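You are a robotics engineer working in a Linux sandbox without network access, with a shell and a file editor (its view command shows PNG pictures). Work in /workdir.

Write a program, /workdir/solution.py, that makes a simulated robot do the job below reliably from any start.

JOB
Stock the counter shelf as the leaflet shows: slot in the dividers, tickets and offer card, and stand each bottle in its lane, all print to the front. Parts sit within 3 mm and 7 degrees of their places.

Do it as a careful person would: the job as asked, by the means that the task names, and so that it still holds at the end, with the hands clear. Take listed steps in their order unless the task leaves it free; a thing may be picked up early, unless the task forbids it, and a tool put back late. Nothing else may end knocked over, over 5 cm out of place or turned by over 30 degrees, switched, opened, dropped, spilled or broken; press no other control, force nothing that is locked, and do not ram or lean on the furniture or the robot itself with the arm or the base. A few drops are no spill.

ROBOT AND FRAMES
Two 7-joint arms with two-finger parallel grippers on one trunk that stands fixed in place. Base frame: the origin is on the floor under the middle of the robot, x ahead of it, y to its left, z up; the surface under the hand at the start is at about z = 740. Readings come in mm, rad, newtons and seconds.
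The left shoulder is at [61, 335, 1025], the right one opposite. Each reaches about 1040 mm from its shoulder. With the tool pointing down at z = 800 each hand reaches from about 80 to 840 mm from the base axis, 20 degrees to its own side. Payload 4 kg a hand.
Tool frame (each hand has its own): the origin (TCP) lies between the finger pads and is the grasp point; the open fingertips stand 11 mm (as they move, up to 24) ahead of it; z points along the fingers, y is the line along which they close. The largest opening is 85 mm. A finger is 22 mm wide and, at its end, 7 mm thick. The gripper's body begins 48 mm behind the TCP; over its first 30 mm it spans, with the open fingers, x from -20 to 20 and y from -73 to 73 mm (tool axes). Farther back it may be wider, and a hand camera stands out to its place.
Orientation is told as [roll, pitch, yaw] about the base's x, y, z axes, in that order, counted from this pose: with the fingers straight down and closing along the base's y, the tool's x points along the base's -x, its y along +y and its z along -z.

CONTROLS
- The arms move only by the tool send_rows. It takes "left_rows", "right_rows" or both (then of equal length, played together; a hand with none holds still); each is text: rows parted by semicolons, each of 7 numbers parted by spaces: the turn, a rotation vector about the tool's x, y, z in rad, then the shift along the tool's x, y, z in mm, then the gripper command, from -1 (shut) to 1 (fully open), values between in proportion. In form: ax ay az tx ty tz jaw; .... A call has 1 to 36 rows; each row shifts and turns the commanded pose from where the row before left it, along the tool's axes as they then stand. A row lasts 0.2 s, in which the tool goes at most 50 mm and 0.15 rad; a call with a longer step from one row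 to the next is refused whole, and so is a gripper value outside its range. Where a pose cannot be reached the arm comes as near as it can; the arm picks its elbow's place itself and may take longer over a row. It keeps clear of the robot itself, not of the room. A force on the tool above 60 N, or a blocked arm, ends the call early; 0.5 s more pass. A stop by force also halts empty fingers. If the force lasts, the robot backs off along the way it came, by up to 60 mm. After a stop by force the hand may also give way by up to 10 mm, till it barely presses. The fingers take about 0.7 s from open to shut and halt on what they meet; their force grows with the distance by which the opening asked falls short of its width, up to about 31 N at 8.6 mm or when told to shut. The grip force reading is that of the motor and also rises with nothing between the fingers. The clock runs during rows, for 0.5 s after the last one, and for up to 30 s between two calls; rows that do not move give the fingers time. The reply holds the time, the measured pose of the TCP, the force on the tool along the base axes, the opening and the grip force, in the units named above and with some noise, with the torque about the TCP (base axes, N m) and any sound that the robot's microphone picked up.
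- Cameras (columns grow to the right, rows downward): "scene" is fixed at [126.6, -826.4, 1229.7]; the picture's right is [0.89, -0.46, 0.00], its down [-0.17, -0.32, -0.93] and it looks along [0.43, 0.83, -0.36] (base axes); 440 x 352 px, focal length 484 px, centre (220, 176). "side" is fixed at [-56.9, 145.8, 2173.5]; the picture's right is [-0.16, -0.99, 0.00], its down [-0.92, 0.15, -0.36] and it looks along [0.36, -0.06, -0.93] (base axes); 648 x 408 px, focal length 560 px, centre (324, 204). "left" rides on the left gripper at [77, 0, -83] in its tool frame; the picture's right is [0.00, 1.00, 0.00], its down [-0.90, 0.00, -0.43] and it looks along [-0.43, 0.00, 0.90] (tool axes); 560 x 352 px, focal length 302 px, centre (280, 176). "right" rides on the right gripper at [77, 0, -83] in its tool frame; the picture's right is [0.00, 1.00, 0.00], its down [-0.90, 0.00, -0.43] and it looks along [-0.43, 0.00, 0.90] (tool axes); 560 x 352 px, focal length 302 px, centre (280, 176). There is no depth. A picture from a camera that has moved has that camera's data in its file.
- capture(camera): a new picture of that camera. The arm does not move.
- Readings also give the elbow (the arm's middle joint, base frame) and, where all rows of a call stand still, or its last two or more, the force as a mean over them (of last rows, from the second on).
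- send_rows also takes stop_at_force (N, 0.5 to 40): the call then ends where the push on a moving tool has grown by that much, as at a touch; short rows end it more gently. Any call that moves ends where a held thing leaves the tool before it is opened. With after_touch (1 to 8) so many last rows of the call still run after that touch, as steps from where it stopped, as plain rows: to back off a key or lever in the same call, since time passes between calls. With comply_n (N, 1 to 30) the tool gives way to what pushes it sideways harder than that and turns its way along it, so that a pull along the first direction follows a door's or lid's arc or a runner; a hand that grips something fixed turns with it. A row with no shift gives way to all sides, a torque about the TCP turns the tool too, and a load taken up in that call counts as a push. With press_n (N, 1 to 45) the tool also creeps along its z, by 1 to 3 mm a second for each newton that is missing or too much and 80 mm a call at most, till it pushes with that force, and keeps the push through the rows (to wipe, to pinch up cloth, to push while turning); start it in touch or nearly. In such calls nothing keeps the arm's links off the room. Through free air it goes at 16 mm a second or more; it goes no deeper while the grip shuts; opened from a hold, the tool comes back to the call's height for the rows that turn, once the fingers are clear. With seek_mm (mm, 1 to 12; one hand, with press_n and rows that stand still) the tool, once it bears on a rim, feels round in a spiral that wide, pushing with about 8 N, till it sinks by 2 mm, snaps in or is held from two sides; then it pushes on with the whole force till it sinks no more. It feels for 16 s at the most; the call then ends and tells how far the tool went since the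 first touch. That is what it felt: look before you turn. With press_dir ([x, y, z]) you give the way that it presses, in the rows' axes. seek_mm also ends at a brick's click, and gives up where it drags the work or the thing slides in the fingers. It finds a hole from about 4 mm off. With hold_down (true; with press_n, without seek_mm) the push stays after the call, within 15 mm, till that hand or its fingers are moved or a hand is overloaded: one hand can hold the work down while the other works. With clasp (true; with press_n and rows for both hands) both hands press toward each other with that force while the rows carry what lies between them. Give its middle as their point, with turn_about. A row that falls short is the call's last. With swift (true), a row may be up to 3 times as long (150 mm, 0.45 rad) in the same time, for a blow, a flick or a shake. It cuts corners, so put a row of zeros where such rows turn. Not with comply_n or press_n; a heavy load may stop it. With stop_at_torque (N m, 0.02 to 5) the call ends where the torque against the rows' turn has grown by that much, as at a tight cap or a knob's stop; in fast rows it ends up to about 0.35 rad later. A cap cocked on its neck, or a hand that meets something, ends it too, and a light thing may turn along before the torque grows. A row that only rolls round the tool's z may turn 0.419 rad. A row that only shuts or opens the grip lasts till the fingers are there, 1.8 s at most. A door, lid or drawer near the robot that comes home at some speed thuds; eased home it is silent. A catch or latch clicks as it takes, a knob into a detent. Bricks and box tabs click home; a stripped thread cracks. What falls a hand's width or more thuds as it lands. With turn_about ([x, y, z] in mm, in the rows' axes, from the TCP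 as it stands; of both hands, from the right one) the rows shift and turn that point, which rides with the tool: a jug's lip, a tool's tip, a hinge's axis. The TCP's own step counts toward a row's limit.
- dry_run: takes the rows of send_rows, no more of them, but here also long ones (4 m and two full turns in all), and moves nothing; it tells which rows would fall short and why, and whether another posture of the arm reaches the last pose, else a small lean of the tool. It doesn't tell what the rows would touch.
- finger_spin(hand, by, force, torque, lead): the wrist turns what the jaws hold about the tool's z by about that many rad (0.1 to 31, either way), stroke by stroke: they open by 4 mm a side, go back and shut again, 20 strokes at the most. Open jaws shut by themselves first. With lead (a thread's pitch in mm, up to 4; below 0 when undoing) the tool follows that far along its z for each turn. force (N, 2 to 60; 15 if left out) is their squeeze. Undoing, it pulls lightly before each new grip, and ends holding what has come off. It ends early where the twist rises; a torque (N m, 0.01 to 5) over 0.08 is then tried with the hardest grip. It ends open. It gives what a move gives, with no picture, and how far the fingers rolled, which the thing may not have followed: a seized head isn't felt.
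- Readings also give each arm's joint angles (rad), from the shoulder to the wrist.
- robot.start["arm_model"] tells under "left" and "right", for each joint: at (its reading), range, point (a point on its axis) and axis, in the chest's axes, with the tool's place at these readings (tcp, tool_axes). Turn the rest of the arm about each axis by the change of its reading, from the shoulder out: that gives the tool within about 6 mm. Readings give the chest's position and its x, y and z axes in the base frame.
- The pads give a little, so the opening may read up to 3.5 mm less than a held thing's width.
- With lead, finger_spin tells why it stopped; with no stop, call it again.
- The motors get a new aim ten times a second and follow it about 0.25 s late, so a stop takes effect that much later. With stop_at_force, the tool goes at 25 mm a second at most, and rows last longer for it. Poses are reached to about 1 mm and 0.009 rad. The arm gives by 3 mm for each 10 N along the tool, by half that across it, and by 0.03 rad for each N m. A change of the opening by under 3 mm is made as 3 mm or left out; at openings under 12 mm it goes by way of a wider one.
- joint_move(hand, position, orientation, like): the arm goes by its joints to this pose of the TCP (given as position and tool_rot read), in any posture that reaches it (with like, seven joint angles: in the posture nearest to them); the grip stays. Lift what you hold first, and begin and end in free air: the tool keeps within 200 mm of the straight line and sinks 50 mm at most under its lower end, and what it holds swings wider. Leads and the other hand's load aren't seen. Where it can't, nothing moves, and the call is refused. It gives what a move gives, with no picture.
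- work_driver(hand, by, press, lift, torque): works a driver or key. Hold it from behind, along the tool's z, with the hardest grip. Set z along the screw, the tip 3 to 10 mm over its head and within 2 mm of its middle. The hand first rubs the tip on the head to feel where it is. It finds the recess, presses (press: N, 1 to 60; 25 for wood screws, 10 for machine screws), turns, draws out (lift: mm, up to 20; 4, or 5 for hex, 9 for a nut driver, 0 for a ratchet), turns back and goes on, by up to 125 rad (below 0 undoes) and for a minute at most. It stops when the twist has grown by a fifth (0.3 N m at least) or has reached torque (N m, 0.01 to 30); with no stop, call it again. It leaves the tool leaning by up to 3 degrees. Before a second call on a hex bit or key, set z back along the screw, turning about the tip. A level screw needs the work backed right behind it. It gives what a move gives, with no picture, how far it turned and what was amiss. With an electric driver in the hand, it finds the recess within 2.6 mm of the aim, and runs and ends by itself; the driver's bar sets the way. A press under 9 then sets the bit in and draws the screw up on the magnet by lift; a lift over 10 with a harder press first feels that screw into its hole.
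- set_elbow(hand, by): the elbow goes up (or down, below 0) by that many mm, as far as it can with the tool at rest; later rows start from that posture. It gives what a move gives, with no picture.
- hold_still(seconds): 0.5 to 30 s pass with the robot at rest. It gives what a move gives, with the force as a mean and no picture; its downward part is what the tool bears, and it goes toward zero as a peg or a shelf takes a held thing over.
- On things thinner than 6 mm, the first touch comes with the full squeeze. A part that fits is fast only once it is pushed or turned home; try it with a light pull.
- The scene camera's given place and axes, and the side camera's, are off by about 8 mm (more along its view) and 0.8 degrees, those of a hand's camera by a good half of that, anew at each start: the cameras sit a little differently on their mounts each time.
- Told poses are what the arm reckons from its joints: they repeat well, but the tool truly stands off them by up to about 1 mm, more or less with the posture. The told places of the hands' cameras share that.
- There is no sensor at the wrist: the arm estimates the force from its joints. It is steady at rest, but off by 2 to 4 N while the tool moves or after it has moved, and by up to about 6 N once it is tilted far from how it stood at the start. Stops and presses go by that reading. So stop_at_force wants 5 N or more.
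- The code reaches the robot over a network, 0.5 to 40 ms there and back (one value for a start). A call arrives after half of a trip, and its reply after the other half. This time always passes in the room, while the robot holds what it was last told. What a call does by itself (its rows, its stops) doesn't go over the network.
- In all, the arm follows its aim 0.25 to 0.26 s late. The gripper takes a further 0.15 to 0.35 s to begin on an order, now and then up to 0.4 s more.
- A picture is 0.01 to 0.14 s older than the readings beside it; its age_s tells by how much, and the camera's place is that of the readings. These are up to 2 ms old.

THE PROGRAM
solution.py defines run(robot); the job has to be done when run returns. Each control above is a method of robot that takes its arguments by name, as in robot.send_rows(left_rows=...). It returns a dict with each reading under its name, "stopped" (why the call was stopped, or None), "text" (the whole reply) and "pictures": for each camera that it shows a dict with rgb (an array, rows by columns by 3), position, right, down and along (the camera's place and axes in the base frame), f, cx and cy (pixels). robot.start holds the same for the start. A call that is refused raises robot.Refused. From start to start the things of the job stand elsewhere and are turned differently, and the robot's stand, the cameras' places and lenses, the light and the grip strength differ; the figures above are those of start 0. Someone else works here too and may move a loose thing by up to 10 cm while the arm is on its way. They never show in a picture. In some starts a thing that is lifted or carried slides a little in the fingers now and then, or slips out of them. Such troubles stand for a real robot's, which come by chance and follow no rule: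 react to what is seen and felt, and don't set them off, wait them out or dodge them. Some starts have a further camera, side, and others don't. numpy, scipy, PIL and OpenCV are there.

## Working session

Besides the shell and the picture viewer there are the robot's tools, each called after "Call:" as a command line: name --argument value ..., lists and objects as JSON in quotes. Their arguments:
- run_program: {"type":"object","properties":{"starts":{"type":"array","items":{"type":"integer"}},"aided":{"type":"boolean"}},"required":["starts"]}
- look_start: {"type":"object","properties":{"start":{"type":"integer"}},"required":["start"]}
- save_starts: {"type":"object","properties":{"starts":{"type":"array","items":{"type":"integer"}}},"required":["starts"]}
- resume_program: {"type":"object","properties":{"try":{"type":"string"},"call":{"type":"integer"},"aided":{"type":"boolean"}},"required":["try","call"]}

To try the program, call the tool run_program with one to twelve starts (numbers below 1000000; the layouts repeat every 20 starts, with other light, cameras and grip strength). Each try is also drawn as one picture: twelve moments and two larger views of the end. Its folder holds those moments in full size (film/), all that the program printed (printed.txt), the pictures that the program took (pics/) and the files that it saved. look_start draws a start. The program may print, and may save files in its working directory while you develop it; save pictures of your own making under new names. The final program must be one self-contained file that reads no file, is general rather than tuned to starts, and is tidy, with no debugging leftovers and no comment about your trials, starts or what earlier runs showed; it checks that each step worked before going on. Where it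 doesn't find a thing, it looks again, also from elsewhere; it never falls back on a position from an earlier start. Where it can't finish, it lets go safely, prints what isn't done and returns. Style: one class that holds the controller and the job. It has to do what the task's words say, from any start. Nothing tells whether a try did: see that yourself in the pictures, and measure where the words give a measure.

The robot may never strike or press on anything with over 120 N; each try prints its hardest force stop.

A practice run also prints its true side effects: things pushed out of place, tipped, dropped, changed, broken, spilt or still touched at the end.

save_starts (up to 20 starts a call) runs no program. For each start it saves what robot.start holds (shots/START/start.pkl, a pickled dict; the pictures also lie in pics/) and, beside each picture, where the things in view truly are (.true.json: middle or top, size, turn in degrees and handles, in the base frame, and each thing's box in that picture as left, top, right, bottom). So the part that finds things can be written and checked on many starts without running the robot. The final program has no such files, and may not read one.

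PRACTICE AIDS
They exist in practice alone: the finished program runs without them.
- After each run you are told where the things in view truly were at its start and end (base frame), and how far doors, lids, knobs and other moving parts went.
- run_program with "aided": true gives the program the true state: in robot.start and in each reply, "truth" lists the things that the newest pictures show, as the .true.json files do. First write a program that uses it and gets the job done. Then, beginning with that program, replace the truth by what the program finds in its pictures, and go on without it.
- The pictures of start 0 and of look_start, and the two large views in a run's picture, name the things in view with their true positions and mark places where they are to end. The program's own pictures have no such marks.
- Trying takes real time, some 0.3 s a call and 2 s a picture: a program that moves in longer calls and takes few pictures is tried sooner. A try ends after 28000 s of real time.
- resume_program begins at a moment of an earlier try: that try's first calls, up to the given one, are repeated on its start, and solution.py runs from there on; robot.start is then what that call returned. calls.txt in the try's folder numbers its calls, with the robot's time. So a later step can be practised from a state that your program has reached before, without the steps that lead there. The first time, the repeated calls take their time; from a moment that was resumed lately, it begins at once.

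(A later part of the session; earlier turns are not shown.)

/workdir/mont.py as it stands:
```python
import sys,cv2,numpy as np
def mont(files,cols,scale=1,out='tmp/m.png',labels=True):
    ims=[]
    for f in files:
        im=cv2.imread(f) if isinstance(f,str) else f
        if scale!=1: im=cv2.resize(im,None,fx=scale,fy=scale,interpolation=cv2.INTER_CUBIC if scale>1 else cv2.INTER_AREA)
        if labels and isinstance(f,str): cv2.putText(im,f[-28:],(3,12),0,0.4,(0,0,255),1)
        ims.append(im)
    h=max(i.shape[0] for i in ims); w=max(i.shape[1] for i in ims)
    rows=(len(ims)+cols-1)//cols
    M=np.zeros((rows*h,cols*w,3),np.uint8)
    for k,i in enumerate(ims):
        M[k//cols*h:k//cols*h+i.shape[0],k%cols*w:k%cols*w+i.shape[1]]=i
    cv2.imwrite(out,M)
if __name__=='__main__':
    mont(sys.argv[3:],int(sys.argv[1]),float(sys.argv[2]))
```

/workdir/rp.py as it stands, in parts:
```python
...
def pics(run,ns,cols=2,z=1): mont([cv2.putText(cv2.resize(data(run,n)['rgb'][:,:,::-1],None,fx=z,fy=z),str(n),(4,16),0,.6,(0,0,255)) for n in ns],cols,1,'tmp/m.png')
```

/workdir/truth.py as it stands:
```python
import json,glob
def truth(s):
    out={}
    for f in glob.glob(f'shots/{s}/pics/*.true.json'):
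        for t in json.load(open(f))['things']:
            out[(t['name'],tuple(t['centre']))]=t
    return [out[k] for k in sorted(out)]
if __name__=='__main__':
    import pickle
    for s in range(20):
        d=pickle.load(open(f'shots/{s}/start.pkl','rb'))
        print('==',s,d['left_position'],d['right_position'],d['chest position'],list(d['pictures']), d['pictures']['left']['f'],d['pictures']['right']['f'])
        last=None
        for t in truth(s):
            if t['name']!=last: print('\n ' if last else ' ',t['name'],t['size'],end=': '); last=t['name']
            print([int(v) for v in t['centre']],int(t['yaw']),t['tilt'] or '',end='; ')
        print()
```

View /workdir/start0/pics/000_scene.png

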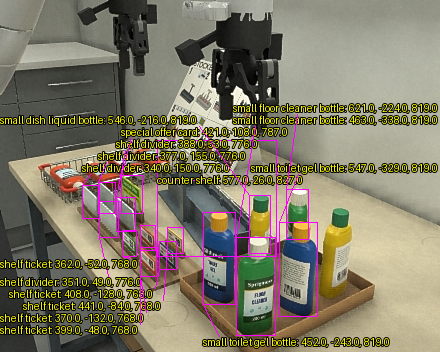

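Call:
run_program --starts '[11,20,23]' --aided true

```text
start 11: the program ran to its end; ended at 541 s after 304 calls; force stops 0; side effects: small bath is still touched; picture: runs/011_start11/film.png
truly, at the start (base frame, mm): counter shelf middle [503.0, 23.0, 827.0], turned -87.0 degrees; shelf divider middle [306.0, 137.0, 776.0], turned -87.0 degrees; shelf divider middle [344.0, 138.0, 776.0], turned -87.0 degrees; shelf divider middle [311.0, 35.0, 776.0], turned -87.0 degrees; shelf divider middle [349.0, 37.0, 776.0], turned -87.0 degrees; shelf ticket middle [358.0, -145.0, 768.0], turned -87.0 degrees; shelf ticket middle [316.0, -67.0, 768.0], turned -87.0 degrees; shelf ticket middle [394.0, -104.0, 768.0], turned -87.0 degrees; shelf ticket middle [320.0, -147.0, 768.0], turned -87.0 degrees; shelf ticket middle [354.0, -65.0, 768.0], turned -87.0 degrees; special offer card middle [385.0, 89.0, 787.0], turned -87.0 degrees; small toilet gel bottle middle [414.0, -263.0, 819.0], turned -65.0 degrees; small toilet gel bottle middle [507.0, -351.0, 819.0], turned 115.0 degrees; small floor cleaner bottle middle [413.0, -369.0, 819.0], turned 11.0 degrees; small floor cleaner bottle middle [584.0, -249.0, 819.0], turned -120.0 degrees; small dish liquid bottle middle [499.0, -256.0, 819.0], turned 45.0 degrees
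truly, at the end (base frame, mm): counter shelf middle [503.0, 23.0, 827.0], turned -87.0 degrees; shelf divider middle [510.0, -79.0, 776.0], turned 3.0 degrees; shelf divider middle [505.0, -11.0, 776.0], turned 3.0 degrees; shelf divider middle [501.0, 57.0, 776.0], turned 3.0 degrees; shelf divider middle [497.0, 125.0, 776.0], turned 3.0 degrees; shelf ticket middle [429.0, 156.0, 768.0], turned -87.0 degrees; shelf ticket middle [433.0, 86.0, 768.0], turned -87.0 degrees; shelf ticket middle [437.0, 19.0, 768.0], turned -87.0 degrees; shelf ticket middle [445.0, -116.0, 768.0], turned -87.0 degrees; shelf ticket middle [441.0, -49.0, 768.0], turned -87.0 degrees; special offer card middle [385.0, 89.0, 787.0], turned -87.0 degrees; small toilet gel bottle middle [414.0, -263.0, 819.0], turned -65.0 degrees; small toilet gel bottle middle [507.0, -351.0, 819.0], turned 115.0 degrees; small floor cleaner bottle middle [413.0, -369.0, 819.0], turned 11.0 degrees; small floor cleaner bottle middle [584.0, -249.0, 819.0], turned -120.0 degrees; small dish liquid bottle middle [499.0, -256.0, 819.0], turned 45.0 degrees
Setback: the red bottle 3 is not seen in the hand
   ~~~~~~~~^^^^^^^^^^^^^^^^^^^^^^^^^
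  File "solution.py", line 921, in put
    as_expected(self.view_from(hand, over(-kind.drop)[:3, 3], 300), 8)
    ~~~~~~~~~~~^^^^^^^^^^^^^^^^^^^^^^^^^^^^^^^^^^^^^^^^^^^^^^^^^^^^^^^
  File "solution.py", line 915, in as_expected
    self.follow_load(hand, view)
    ~~~~~~~~~~~~~~~~^^^^^^^^^^^^
  File "solution.py", line 807, in follow_load
    raise RuntimeError(f"the {part.name} is not seen in the hand")
RuntimeError: the red bottle 3 is not seen in the hand

start 20: the program ran to its end; ended at 315 s after 161 calls; force stops 0; side effects: lane ticket is still touched; small floor is still touched; picture: runs/011_start20/film.png
truly, at the start (base frame, mm): counter shelf middle [577.0, 26.0, 827.0], turned 85.0 degrees; shelf divider middle [340.0, 150.0, 776.0], turned -84.0 degrees; shelf divider middle [377.0, 155.0, 776.0], turned -84.0 degrees; shelf divider middle [351.0, 49.0, 776.0], turned -84.0 degrees; shelf divider middle [388.0, 53.0, 776.0], turned -84.0 degrees; shelf ticket middle [408.0, -128.0, 768.0], turned -84.0 degrees; shelf ticket middle [362.0, -52.0, 768.0], turned -84.0 degrees; shelf ticket middle [441.0, -84.0, 768.0], turned -84.0 degrees; shelf ticket middle [370.0, -132.0, 768.0], turned -84.0 degrees; shelf ticket middle [399.0, -48.0, 768.0], turned -84.0 degrees; special offer card middle [421.0, 108.0, 787.0], turned -84.0 degrees; small toilet gel bottle middle [452.0, -243.0, 819.0], turned -64.0 degrees; small toilet gel bottle middle [547.0, -329.0, 819.0], turned 116.0 degrees; small floor cleaner bottle middle [463.0, -338.0, 819.0], turned -9.0 degrees; small floor cleaner bottle middle [621.0, -224.0, 819.0], turned -119.0 degrees; small dish liquid bottle middle [546.0, -216.0, 819.0], turned -130.0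 degrees
truly, at the end (base frame, mm): counter shelf middle [577.0, 26.0, 827.0], turned 85.0 degrees; shelf divider middle [585.0, 128.0, 776.0], turned 175.0 degrees; shelf divider middle [579.0, 60.0, 776.0], turned 175.0 degrees; shelf divider middle [573.0, -8.0, 776.0], turned 175.0 degrees; shelf divider middle [569.0, -76.0, 776.0], turned 175.0 degrees; shelf ticket middle [633.0, -118.0, 797.0], turned 84.0 degrees; shelf ticket middle [362.0, -52.0, 768.0], turned -84.0 degrees; shelf ticket middle [442.0, -84.0, 768.0], turned -84.0 degrees; shelf ticket middle [370.0, -132.0, 768.0], turned -84.0 degrees; shelf ticket middle [399.0, -48.0, 768.0], turned -84.0 degrees; special offer card middle [421.0, 108.0, 787.0], turned -84.0 degrees; small toilet gel bottle middle [452.0, -243.0, 819.0], turned -64.0 degrees; small toilet gel bottle middle [547.0, -329.0, 819.0], turned 116.0 degrees; small floor cleaner bottle middle [463.0, -338.0, 819.0], turned -9.0 degrees; small floor cleaner bottle middle [621.0, -223.0, 819.0], turned -119.0 degrees; small dish liquid bottle middle [547.0, -216.0, 819.0], turned -130.0 degrees
Setback: the right hand fell short by 13 mm
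   self.line_up(hand, over(kind.depth + 6))
    ~~~~~~~~~~~~^^^^^^^^^^^^^^^^^^^^^^^^^^^^
  File "solution.py", line 543, in line_up
    self.shift(hand, goal)
    ~~~~~~~~~~^^^^^^^^^^^^
  File "solution.py", line 535, in shift
    self.move(hand, between(hand.pose, goal, step))
    ~~~~~~~~~^^^^^^^^^^^^^^^^^^^^^^^^^^^^^^^^^^^^^^
  File "solution.py", line 532, in move
    raise RuntimeError(f"the {hand.name} hand fell short by {distance:.0f} mm")
RuntimeError: the right hand fell short by 13 mm

start 23: the program ran to its end; ended at 409 s after 228 calls; force stops 0; side effects: none; picture: runs/011_start23/film.png
truly, at the start (base frame, mm): counter shelf middle [519.0, -35.0, 827.0], turned -77.0 degrees; shelf divider middle [303.0, 84.0, 776.0], turned -86.0 degrees; shelf divider middle [341.0, 87.0, 776.0], turned -86.0 degrees; shelf divider middle [310.0, -18.0, 776.0], turned -86.0 degrees; shelf divider middle [348.0, -15.0, 776.0], turned -86.0 degrees; shelf ticket middle [361.0, -196.0, 768.0], turned -86.0 degrees; shelf ticket middle [317.0, -119.0, 768.0], turned -86.0 degrees; shelf ticket middle [396.0, -154.0, 768.0], turned -86.0 degrees; shelf ticket middle [323.0, -199.0, 768.0], turned -86.0 degrees; shelf ticket middle [355.0, -117.0, 768.0], turned -86.0 degrees; special offer card middle [382.0, 39.0, 787.0], turned -86.0 degrees; small toilet gel bottle middle [386.0, -336.0, 819.0], turned -68.0 degrees; small toilet gel bottle middle [475.0, -428.0, 819.0], turned 112.0 degrees; small floor cleaner bottle middle [396.0, -450.0, 819.0], turned 86.0 degrees; small floor cleaner bottle middle [556.0, -329.0, 819.0], turned -123.0 degrees; small dish liquid bottle middle [455.0, -310.0, 819.0], turned -140.0 degrees
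truly, at the end (base frame, mm): counter shelf middle [519.0, -35.0, 827.0], turned -77.0 degrees; shelf divider middle [543.0, -134.0, 776.0], turned 13.0 degrees; shelf divider middle [527.0, -67.0, 776.0], turned 13.0 degrees; shelf divider middle [513.0, -2.0, 776.0], turned 13.0 degrees; shelf divider middle [496.0, 65.0, 776.0], turned 13.0 degrees; shelf ticket middle [425.0, 84.0, 768.0], turned -76.0 degrees; shelf ticket middle [440.0, 16.0, 768.0], turned -77.0 degrees; shelf ticket middle [455.0, -50.0, 768.0], turned -77.0 degrees; shelf ticket middle [323.0, -199.0, 768.0], turned -86.0 degrees; shelf ticket middle [355.0, -117.0, 768.0], turned -86.0 degrees; special offer card middle [382.0, 39.0, 787.0], turned -86.0 degrees; small toilet gel bottle middle [386.0, -336.0, 819.0], turned -68.0 degrees; small toilet gel bottle middle [475.0, -428.0, 819.0], turned 112.0 degrees; small floor cleaner bottle middle [396.0, -450.0, 819.0], turned 86.0 degrees; small floor cleaner bottle middle [556.0, -329.0, 819.0], turned -123.0 degrees; small dish liquid bottle middle [455.0, -310.0, 819.0], turned -140.0 degrees
Setback: the right hand was stopped: stopped in row 6 (right hand): the held thing left the tool; the commanded pose is now the measured one
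elf.travel(hand, self.aloft(over(kind.hover), self.bulk(hand)))
    ~~~~~~~~~~~^^^^^^^^^^^^^^^^^^^^^^^^^^^^^^^^^^^^^^^^^^^^^^^^^^^^^
  File "solution.py", line 636, in travel
    return self.move(hand, poses)
           ~~~~~~~~~^^^^^^^^^^^^^
  File "solution.py", line 529, in move
    raise RuntimeError(f"the {hand.name} hand was stopped: {stopped}")
RuntimeError: the right hand was stopped: stopped in row 6 (right hand): the held thing left the tool; the commanded pose is now the measured one
```

```bash
cd /workdir && echo 11; tail -32 runs/011_start11/log.txt | cut -c1-200 | head -24; echo 20; grep -v "^  " runs/011_start20/log.txt | tail -22 | cut -c1-200; echo 23; grep -v "^  " runs/011_start23/log.txt | tail -16 | cut -c1-200
```

```text
11
 510 c287 PICK red bottle 3 left 0.26 [557.3 294.1 761. ] y-85.5 t89.8 grip [-13.6   0.   13.6] y-0.0 t55.0
 528 c294  look#52 left [558.5 280.5 824.3] y-85.6 t34.7 w 40.0 q567 [ 0.3  1.1 -2.2] model 2.5 s0.66
 528 c294   fit red bottle 3 389/439 d [-0.3 -0.4  0.8] [ 0.1  0.2 -0. ]  T?
 536 c301   held w 25.6 T?
 541 c304  look#53 left [ 512.6    9.1 1036.7] y-90.1 t0.2 w 25.6 q567 [-0.1  1.5 -2.1] model 2.3 s0.52
 541 c304   fit red bottle 3 54/343 d [ 0.7  0.9 -3.5] [-0.4 -0.7  1.8]  T?
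 541 c304   search red bottle 3 [18. 18. 18.] [ 513.1   10.8 1020.1] y-115.0 t59.1
 541 c304 PRINT Setback: the red bottle 3 is not seen in the hand
 541 c304 Traceback (most recent call last):
  File "solution.py", line 1090, in run
    try: Dev(Wrap(robot)).work()
         ~~~~~~~~~~~~~~~~~~~~~^^
  File "solution.py", line 1015, in work
    self.stock(step)
    ~~~~~~~~~~^^^^^^
  File "solution.py", line 993, in stock
    self.advance(step, attempt)
    ~~~~~~~~~~~~^^^^^^^^^^^^^^^
  File "solution.py", line 983, in advance
    self.put(hand, self.shelf, place)
    ~~~~~~~~^^^^^^^^^^^^^^^^^^^^^^^^^
  File "solution.py", line 921, in put
    as_expected(self.view_from(hand, over(-kind.drop)[:3, 3], 300), 8)
    ~~~~~~~~~~~^^^^^^^^^^^^^^^^^^^^^^^^^^^^^^^^^^^^^^^^^^^^^^^^^^^^^^^
20
 265 c135   stopped: stopped in row 18 (left hand): the force on the tool changed by as much as was asked; the 
 265 c135   release [  -0.2 -102.3   54.1] y90.1 t0.2 F [-1.0, -0.5, 1.4] Terr [0.1 0.7 0.8] 0 tt0
 274 c140  look#26 left [582.6  91.8 951.1] y89.6 t0.3 w 14.8 q567 [0.7 1.4 0.7] model -1.0 s0.36
 274 c140   fit shelf 822/934 d [ 0.   0.1 -0.1] [-0.1 -0.  -0.2]  Terr [-0.6  0.8  0. ] 0 tt0
 274 c140   fit divider 0 99/101 d [ 0.  -0.5 -0.1] [0.2 0.1 0. ]  Terr [-0.1  0.9  0.1] 0 tt0
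 274 c140 INSPECT divider 0 True [ 0.  -0.5 -0.1] [0.2 0.1 0. ] Terr [-0.1  0.9  0.1] 0 tt0 real 528
 274 c140 PICK blue ticket 3 right 0.00 [ 407.9 -128.   778. ] y6.2 t0.1 grip [ 0.   3.5 17.2] y-90.0 t12.0
 284 c145  look#27 right [ 407.2 -125.   845.5] y-83.8 t11.9 w 14.8 q567 [0.8 1.1 0.3] model 0.6 s0.00
 284 c145   fit rack 609/773 d [ 0.7  0.8 -0.3] [-0.   0.  -0.2]  
 284 c145   fit blue ticket 3 113/116 d [0.2 0.  0. ] [-0.  -0.  -0.2]  Terr [ 0.2  0.9 -0.1] -0 tt0
 294 c153   held w 2.0 Terr [-0.1  1.5  0.5] -0 tt0
 305 c157  look#28 right [ 630.1 -119.   972.8] y85.1 t11.8 w 2.0 q567 [-0.1  1.3 -1.9] model -2.0 s0.45
 305 c157   fit blue ticket 3 35/57 d [ 0.7 -0.   0.6] [-0.4 -0.1 -0.1]  Terr [-1.4 -0.4  1.2] -0 tt0
 305 c157   fit shelf 1017/1156 d [0.1 0.4 0.3] [-0.1  0.  -0. ]  Terr [-0.9  0.5  0.4] -0 tt0
 313 c160  look#29 right [ 630.2 -119.1  843.5] y85.0 t12.1 w 2.0 q567 [-0.1  1.  -1.9] model -2.0 s0.28
 313 c160   fit blue ticket 3 41/55 d [ 0.5 -0.   0. ] [-0.4  0.  -0. ]  Terr [-0.9 -0.4  0.3] 0 tt0
 313 c160   fit shelf 487/600 d [0.1 0.  0.6] [-0.2 -0.1  0.1]  Terr [-0.8  0.2  0.7] 0 tt0
 315 c161 PRINT Setback: the right hand fell short by 13 mm
 315 c161 Traceback (most recent call last):
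RuntimeError: the right hand fell short by 13 mm

 315 c161 END real 601
23
 388 c212   release [-66.2   0.2  38. ] y-0.0 t0.3 F [1.7, 2.4, 0.6] Terr [0.5 1.6 0.6] -0 tt0
 395 c217  look#38 right [419.1 -48.6 951.4] y-15.0 t0.2 w 14.7 q567 [-0.3  1.2  2.6] model 2.0 s0.28
 395 c217   fit shelf 1101/1341 d [ 0.9  0.6 -0.2] [ 0.1 -0.   0.1]  Terr [1.9 1.9 0.3] -0 tt0
 395 c217   fit yellow ticket 4 63/94 d [-0.1 -0.2 -0.4] [-0.1  0.4 -0. ]  Terr [ 1.4  1.8 -0.1] -0 tt0
 395 c217 INSPECT yellow ticket 4 True [-0.1 -0.2 -0.4] [-0.1  0.4 -0. ] Terr [ 1.4  1.8 -0.1] -0 tt0 real 754
 395 c217 PICK red ticket 1 right 0.00 [ 356.2 -115.8  778.3] y4.1 t0.3 grip [ 0.   0.  15.5] y-90.0 t0.0
 401 c220  look#39 right [ 356.8 -115.6  843.3] y-86.1 t0.4 w 14.7 q567 [-0.6  0.8  1.7] model 0.6 s0.04
 401 c220   fit rack 361/407 d [-0.2  0.3 -0.5] [0.1 0.  0.1]  
 401 c220   fit red ticket 1 108/109 d [0. 0. 0.] [-0.  -0.  -0.1]  Terr [ 1.3  1.5 -0.2] 0 tt0
 408 c226   held w 2.1 Terr [ 0.1  0.5 -0.1] -0 tt0
 409 c228   stopped: stopped in row 6 (right hand): the held thing left the tool; the commanded pose is now the
 409 c228 PRINT Setback: the right hand was stopped: stopped in row 6 (right hand): the held thing left the tool; the commanded pose is now the measured one
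 409 c228 Traceback (most recent call last):
RuntimeError: the right hand was stopped: stopped in row 6 (right hand): the held thing left the tool; the commanded pose is now the measured one

 409 c228 END real 775
```

View /workdir/runs/011_start11/film.png

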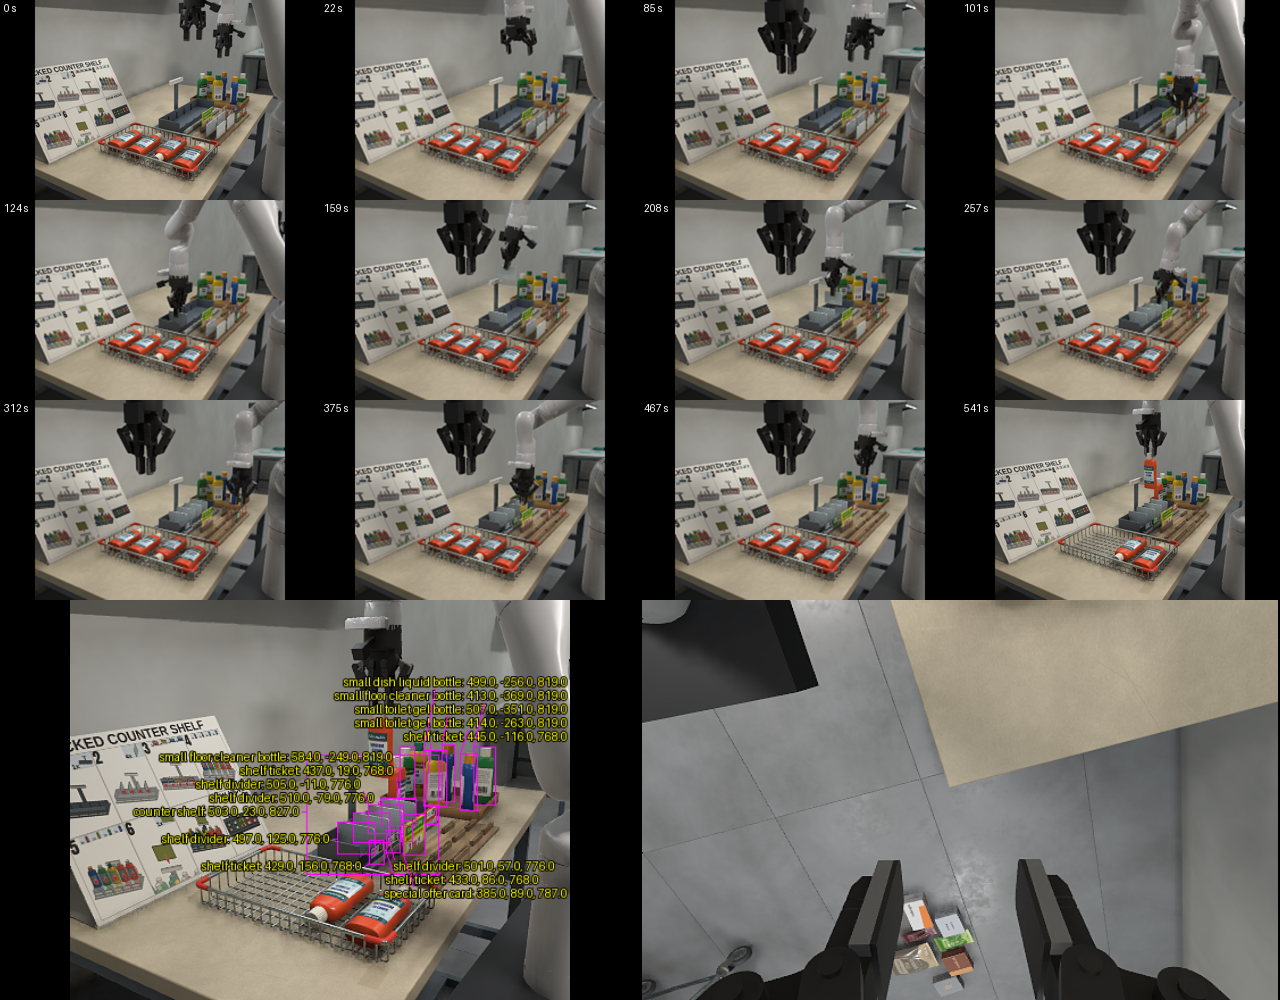

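```bash
cd /workdir && grep -n "PICK red bottle" runs/011_start11/log.txt; awk '/PICK red bottle/{f=1} f' runs/011_start11/log.txt | head -24 | cut -c1-200; python -c "
from rp import *
pics('011_start11',[47,48,49,50,51,52,53],3)
"; grep -E "release|INSPECT" runs/011_start11/log.txt | cut -c1-150
```

```text
245: 467 c262 PICK red bottle 8 right 0.26 [476.3 287.7 761.2] y-85.6 t89.9 grip [-13.6   0.   13.6] y-0.0 t55.0
267: 510 c287 PICK red bottle 3 left 0.26 [557.3 294.1 761. ] y-85.5 t89.8 grip [-13.6   0.   13.6] y-0.0 t55.0
 467 c262 PICK red bottle 8 right 0.26 [476.3 287.7 761.2] y-85.6 t89.9 grip [-13.6   0.   13.6] y-0.0 t55.0
 474 c266  look#47 right [477.  273.5 824.5] y-85.8 t34.9 w 40.0 q567 [-1.3  1.   1.6] model 1.2 s0.29
 474 c266   fit red bottle 8 400/479 d [-0.   0.4  0.7] [-0.1  0.3 -0. ]  T?
 480 c271   held w 25.6 T?
 486 c274  look#48 right [ 492.8  -67.7 1037.3] y-60.0 t0.2 w 25.6 q567 [-0.5  1.5  2. ] model 1.4 s0.24
 486 c274   fit red bottle 8 68/384 d [-3.4 -1.   0.1] [-0.8  1.7 -2.5]  T?
 486 c274   search red bottle 8 [31. 30. 30.] [ 489.8  -67.7 1014.8] y-44.7 t36.6
 486 c274   fit red bottle 8 377/442 d [-2.5  4.6  1.1] [ -6.8  -6.8 -22.2]  T?
 486 c274   fit red bottle 8 361/436 d [-6.2  1.7  1.5] [ -0.9 -15.    7.2]  T?
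 486 c274   fit red bottle 8 235/459 d [-1.1 -0.1 -0.8] [-2.7 -8.8 -6.8]  T?
 486 c274   fit red bottle 8 382/444 d [ 1.4  0.2 -1. ] [ 4.8 -8.1 15.1]  T?
 486 c274   fit shelf 479/549 d [ 0.2 -0.2 -0.1] [ 0.  -0.1 -0.1]  Terr [-0.1  0.5  0.2] 0 tt0
 492 c277  look#49 right [ 526.6 -112.2 1083.8] y4.2 t28.2 w 25.6 q567 [-0.1  0.9  2.9] model 2.3 s0.48
 492 c277   fit red bottle 8 471/482 d [ 0.7 -0.2 -0.6] [-0.   0.1  0.1]  T?
 499 c280  look#50 right [ 525.5 -112.9  973.9] y4.2 t28.4 w 25.6 q567 [-0.1  0.5  2.9] model 2.0 s0.28
 499 c280   fit red bottle 8 430/483 d [-0.7  0.3  0.4] [ 0.1 -0.1  0. ]  T?
 505 c282   stopped: stopped in row 22 (right hand): the force on the tool changed by as much as was asked; the
 505 c282   release [  20.6 -135.8  146.5] y-0.5 t0.4 F [-0.9, -0.7, -0.2] T?
 510 c287  look#51 right [ 455.4 -111.   948.9] y-14.7 t0.2 w 39.6 q567 [-0.3  1.1  2.7] model 2.1 s0.39
 510 c287   fit shelf 1293/1640 d [-0.1  0.2 -0.8] [-0.   0.2  0. ]  Terr [ 0.3  0.8 -0.6] 0 tt0
 510 c287   fit red bottle 8 240/271 d [ 0.   0.3 -0. ] [-0.1  0.  -0.4]  T?
 510 c287 INSPECT red bottle 8 True [ 0.   0.3 -0. ] [-0.1  0.  -0.4] T? real 962
 510 c287 PICK red bottle 3 left 0.26 [557.3 294.1 761. ] y-85.5 t89.8 grip [-13.6   0.   13.6] y-0.0 t55.0
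 528 c294  look#52 left [558.5 280.5 824.3] y-85.6 t34.7 w 40.0 q567 [ 0.3  1.1 -2.2] model 2.5 s0.66
 123 c54   release [  0.3 101.9  52.8] y89.7 t0.5 F [-0.7, -0.5, 0.3] Terr [ 0.7 -0.3 -0.2] 0 tt0
 132 c59 INSPECT divider 3 True [-0.  -0.3 -0.2] [ 0.4 -0.4 -0. ] Terr [ 0.  -0.4  0.2] 0 tt0 real 272
 174 c81   release [ 0.4 33.9 53.8] y90.1 t0.1 F [-0.9, -1.4, 2.6] Terr [-0.1  0.1 -0. ] 0 tt0
 182 c86 INSPECT divider 2 True [ 0.1 -0.4 -0.2] [0.1 0.3 0. ] Terr [0.4 0.1 0.1] 0 tt0 real 369
 215 c107   release [  1.1 -34.4  50.5] y90.0 t0.3 F [-0.2, -2.2, 5.7] Terr [ 0.7  0.2 -3.2] 0 tt0
 225 c112 INSPECT divider 1 True [-0.1 -0.3  0.1] [ 0.1  0.4 -0. ] Terr [ 0.4 -0.2  0.9] 0 tt0 real 451
 257 c131   release [   0.3 -102.4   53.9] y89.8 t0.2 F [0.0, -2.0, 0.2] Terr [-0.8  0.4 -0.3] 0 tt0
 266 c136 INSPECT divider 0 True [ 0.  -0.6 -0.4] [-0.3  0.5 -0. ] Terr [-0.2  0.3 -0.1] 0 tt0 real 523
 297 c156   release [-66.  136.7  38.4] y0.0 t0.4 F [1.0, -0.8, 1.9] Terr [0.1 0.1 0.4] 0 tt0
 306 c161 INSPECT blue ticket 3 True [-0.1  1.   0.4] [0.1 0.5 0. ] Terr [-0.2  0.1  0.3] 0 tt0 real 592
 339 c182   release [-66.5  68.3  38. ] y0.0 t0.3 F [0.8, -0.7, 0.7] Terr [0.2 0.7 0. ] 0 tt0
 348 c187 INSPECT green ticket 0 True [-0.  -0.7  0.8] [-0.1 -0.1 -0. ] Terr [-0.   0.3  1.2] 0 tt0 real 677
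 381 c208   release [-66.   -0.4  37.6] y-0.0 t0.1 F [0.1, -1.7, 1.6] Terr [ 0.7 -0.2  0. ] 0 tt0
 389 c213 INSPECT yellow ticket 4 True [-0.  -0.3  0.4] [ 0.2  0.4 -0. ] Terr [0.1 0.1 0.5] 0 tt0 real 759
 419 c231   release [-65.8 -68.4  37.6] y-0.0 t0.1 F [1.0, -1.3, 1.4] Terr [-0.2 -0.1  0.1] 0 tt0
 427 c236 INSPECT red ticket 1 True [-0.  -0.2  0.4] [ 0.1  0.5 -0. ] Terr [0.1 0.2 0.6] 0 tt0 real 822
 459 c257   release [ -66.2 -136.9   36.8] y-0.2 t0.3 F [0.1, -2.2, 1.7] Terr [-0.6  0.4 -0.6] 0 tt0
 467 c262 INSPECT red ticket 2 True [-0.1  0.2  0.4] [ 0.2  0.6 -0. ] Terr [ 0.1 -0.2  0.1] 0 tt0 real 890
 505 c282   release [  20.6 -135.8  146.5] y-0.5 t0.4 F [-0.9, -0.7, -0.2] T?
 510 c287 INSPECT red bottle 8 True [ 0.   0.3 -0. ] [-0.1  0.  -0.4] T? real 962
```

View /workdir/tmp/m.png

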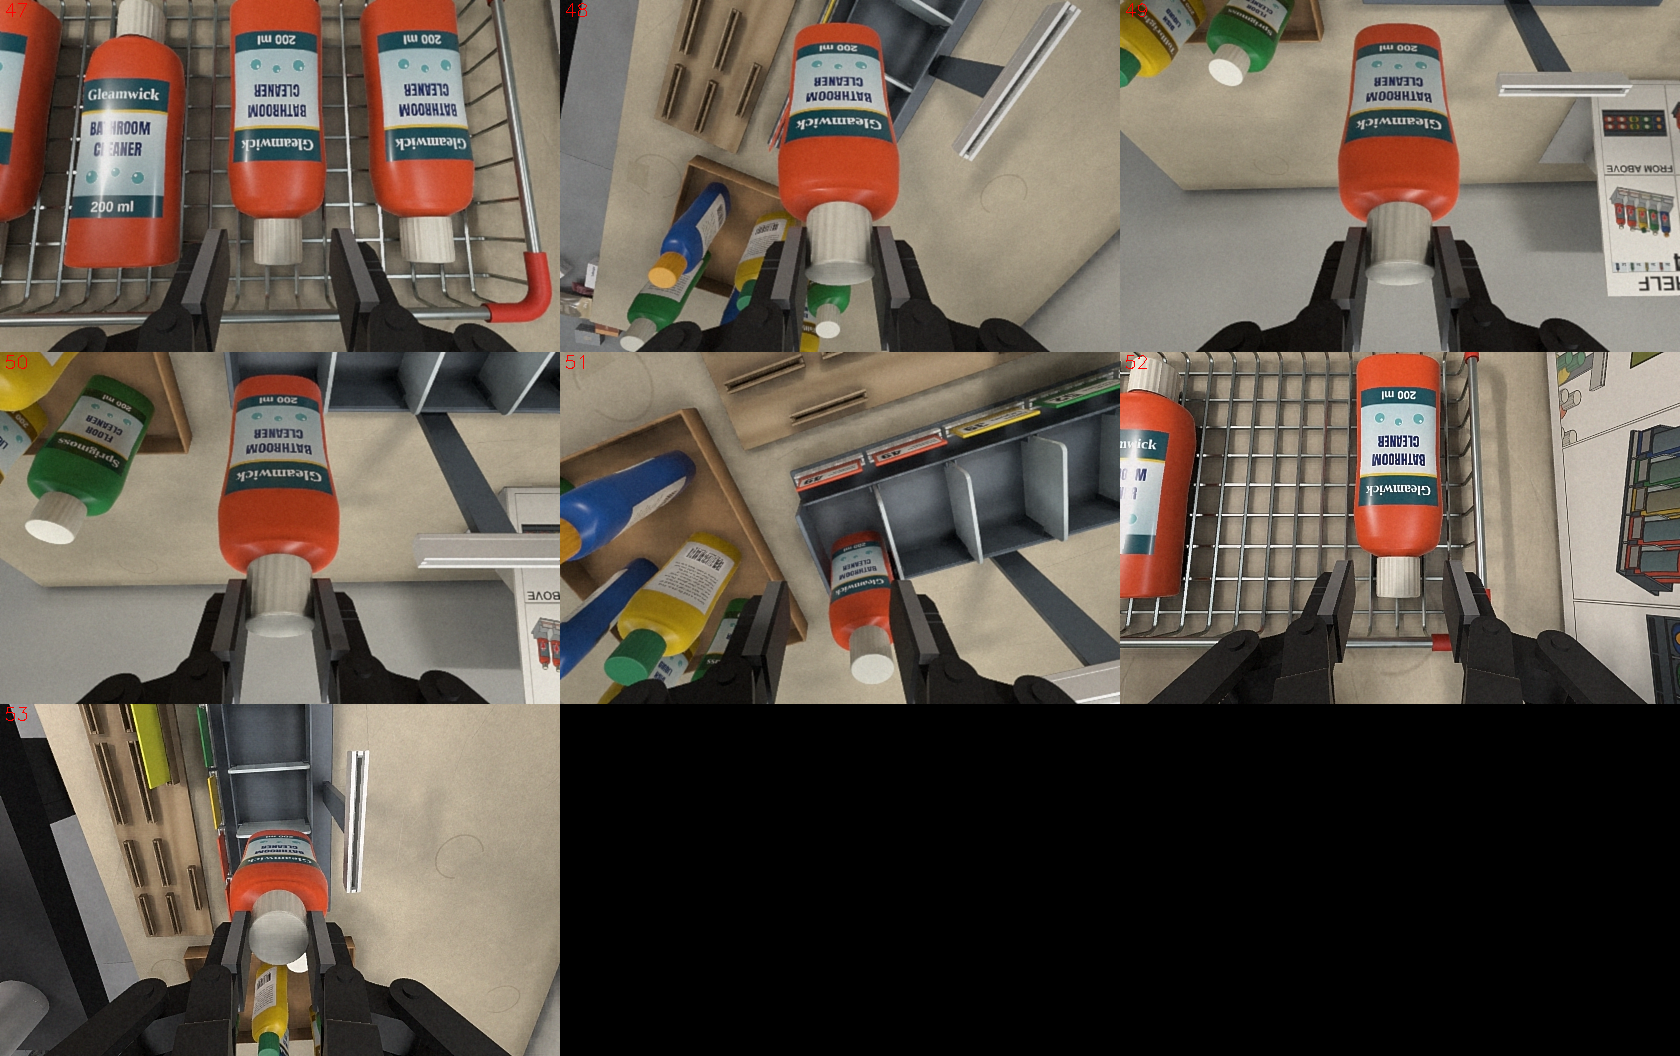

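```bash
cd /workdir && ls runs/011_start20; tail -4 runs/011_start20/calls.txt | cut -c1-900; echo; tail -3 runs/011_start23/calls.txt | cut -c1-1200; python -c "
from rp import *
pics('011_start20',[27,28,29],3)
"
```

```text
calls.txt
film
film.png
log.txt
pics
printed.txt
solution.py
v
158 306.3 s send_rows
159 313.1 s send_rows
160 313.2 s capture
161 314.7 s send_rows

226 407.9 s send_rows
227 407.9 s dry_run
228 409.4 s send_rows
```

View /workdir/runs/011_start20/film.png

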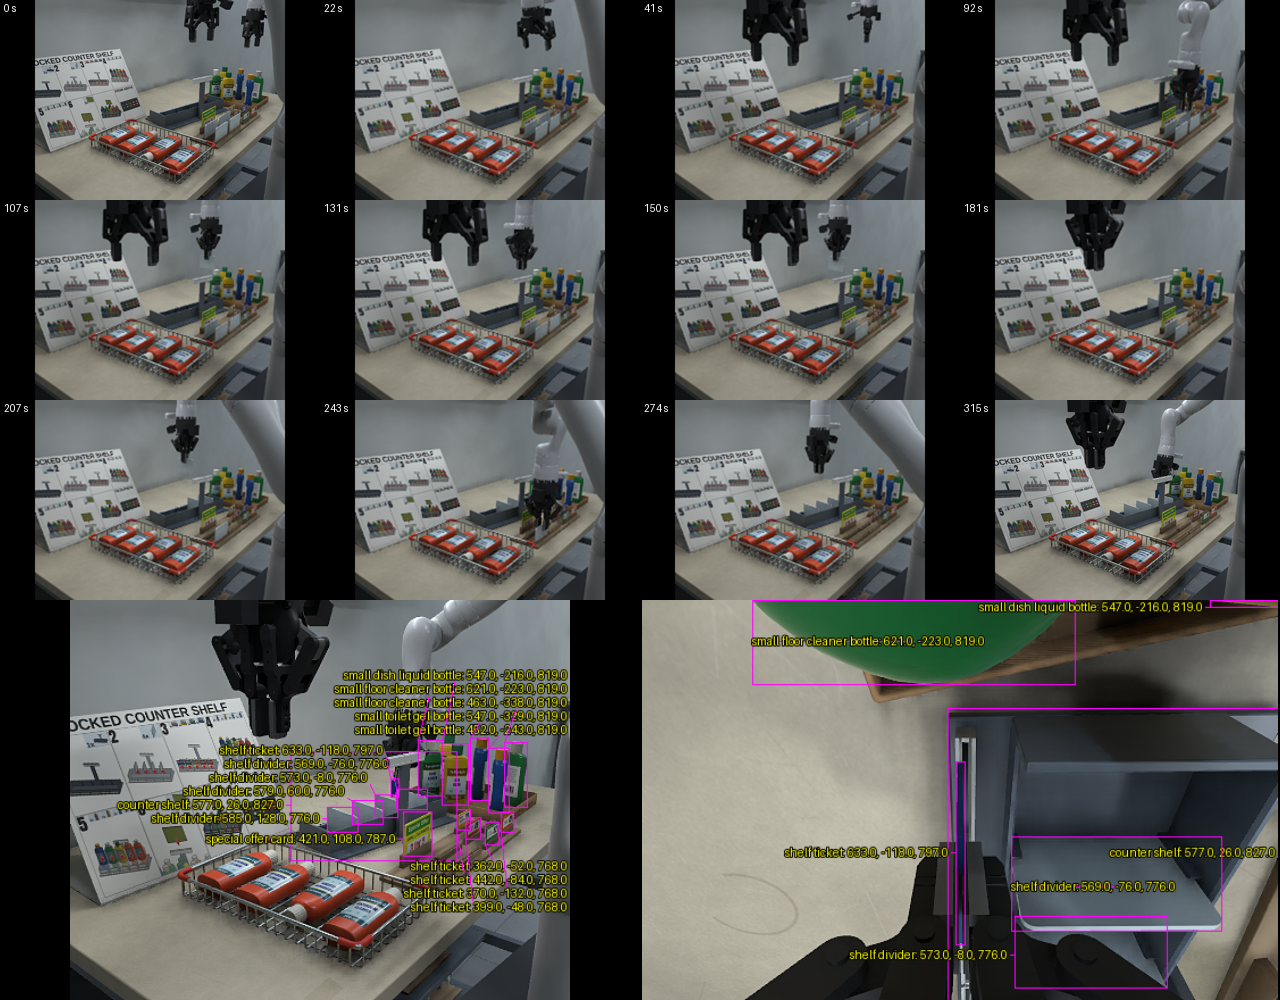

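```bash
cd /workdir && awk '/PICK/{exit} {print}' runs/011_start20/log.txt | grep -E "green|calib" | cut -c1-170; cat sv.py; cat t6.py; python -c "
from rp import *
pics('011_start20',[6,7,8,9],2)
"
```

```text
  54 c34   calib (array([ 732.,  950., 2218., 1751., 1980.,  453.,  679., 1926., 1738., 2084.]), array([ 974, 1122, 2528, 2550, 2648,  640,  928, 2303, 2500, 2715])) [(ar
  54 c34   search green bottle 1 [36. 33. 27.] [785.6 363.7 882.1] y168.0 t0.0
  54 c34   search green bottle 1 [11. 11. 11.] [763.5 521.5 760.2] y-110.5 t90.0
  54 c34   search green bottle 1 [36. 34. 28.] [779.3 380.8 884.9] y-154.4 t0.0
  54 c34   search green bottle 1 [8. 7. 7.] [770.4 514.3 762.8] y-125.7 t89.8
  54 c34   search green bottle 1 [56. 45. 43.] [ 461.2 -338.3  883.7] y78.3 t0.3
  54 c34   search green bottle 1 [10.  8.  8.] [ 367.1 -592.4  763. ] y158.5 t90.0
  54 c34   fit green bottle 1 272/316 d [ 0.6 -1.  -1.6] [ 0.  -0.1  2.9] [ 462.3 -337.9  882.1] y81.2 t0.3 Terr [-0.4  0.1 -0.9] 0 tt0
  54 c34   fit green bottle 1 202/404 d [-6.   8.1 -0.5] [0.  0.  0.1] [ 462.4 -338.   882.1] y-99.1 t0.0 Terr [-0.6  0.1 -0.9] 180 tt0
  54 c34   search green bottle 6 [20. 13.  6.] [ 675.4 -206.3  884.3] y112.5 t0.1
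  54 c34   search green bottle 6 [12. 11. 10.] [ 704.1 -188.7  757.9] y112.6 t89.8
  54 c34   search green bottle 6 [23. 22. 21.] [ 738.7 -210.5  882.1] y154.5 t0.2
  54 c34   search green bottle 6 [14. 13. 11.] [ 360.3 -585.9  760.4] y161.5 t89.6
"offline survey on saved views"
from rp import *
def survey(run,verbose=True,first=1):
    class R: start=pickle.load(open('shots/11/start.pkl','rb')); Refused=KeyError
    e=Stocker(R()); e.by={t.name:t for t in e.things+e.hands}; n=[first-1]; e.views=[]
    def vf(hand,*a,**k):
        n[0]+=1; v=view(e,run,n[0],first); e.views.append(v); return v
    e.view_from=vf; t0=time.time(); f=e.fit; s=e.search
    def fit(views,things,free,scales=(3,2,1,1)):
        r=f(views,things,free,scales)
        if verbose: print('%5.1f fit'%(time.time()-t0),getattr(free[0][0],'name','calib'),r[0].sum(),r[1].sum(),np.round(r[0]/(r[1]+1),2) if len(free)>1 else '')
        return r
    def search(t,*a):
        r=s(t,*a)
        if verbose: print('%5.1f search'%(time.time()-t0),t.name,np.round(r[1][:4]*100),desc(r[0][0]) if len(r[0]) else '')
        return r
    e.fit=fit; e.search=search; e.survey(); e.time=time.time()-t0
    return e
if __name__=='__main__':
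    e=survey(sys.argv[1])
    for t in e.things: print(t.name,t.pose is not None and desc(e.where(t)))
from sv import *
from t4 import trueposes
from truth import truth
for run in sys.argv[1:]:
    s=int(run.split('start')[1])
    try: e=survey(run,False)
    except RuntimeError as x: print(run,x); continue
    sh,rk=trueposes(s); T=data(run,10)['truth']+data(run,6)['truth']+truth(s%20)
    o=[]
    for t in e.things:
        if t.kind=='bottle':
            if t.pose is None: o.append('MISS '+t.name); continue
            c=apply(t.pose,np.array([[0,0,75-CAP]]))[0]; x=min(T,key=lambda x:norm(c-x['centre']))
            if norm(c-x['centre'])<30: o.append('%.1f/%d'%(norm(c-x['centre']),(np.degrees(np.arctan2(-t.pose[0,1],t.pose[1,1]))-x['yaw']-90+180)%360-180))
            elif t.colour=='red': o.append('R%d'%(-t.pose[2,0]*9.9))
            else: o.append('?')
    print(s,'%.0fs'%e.time,desc(inv(sh)@e.shelf.pose),desc(inv(rk)@e.rack.pose),''.join(t.colour[0] for t in e.things if t.kind=='ticket'),' '.join(o))
```

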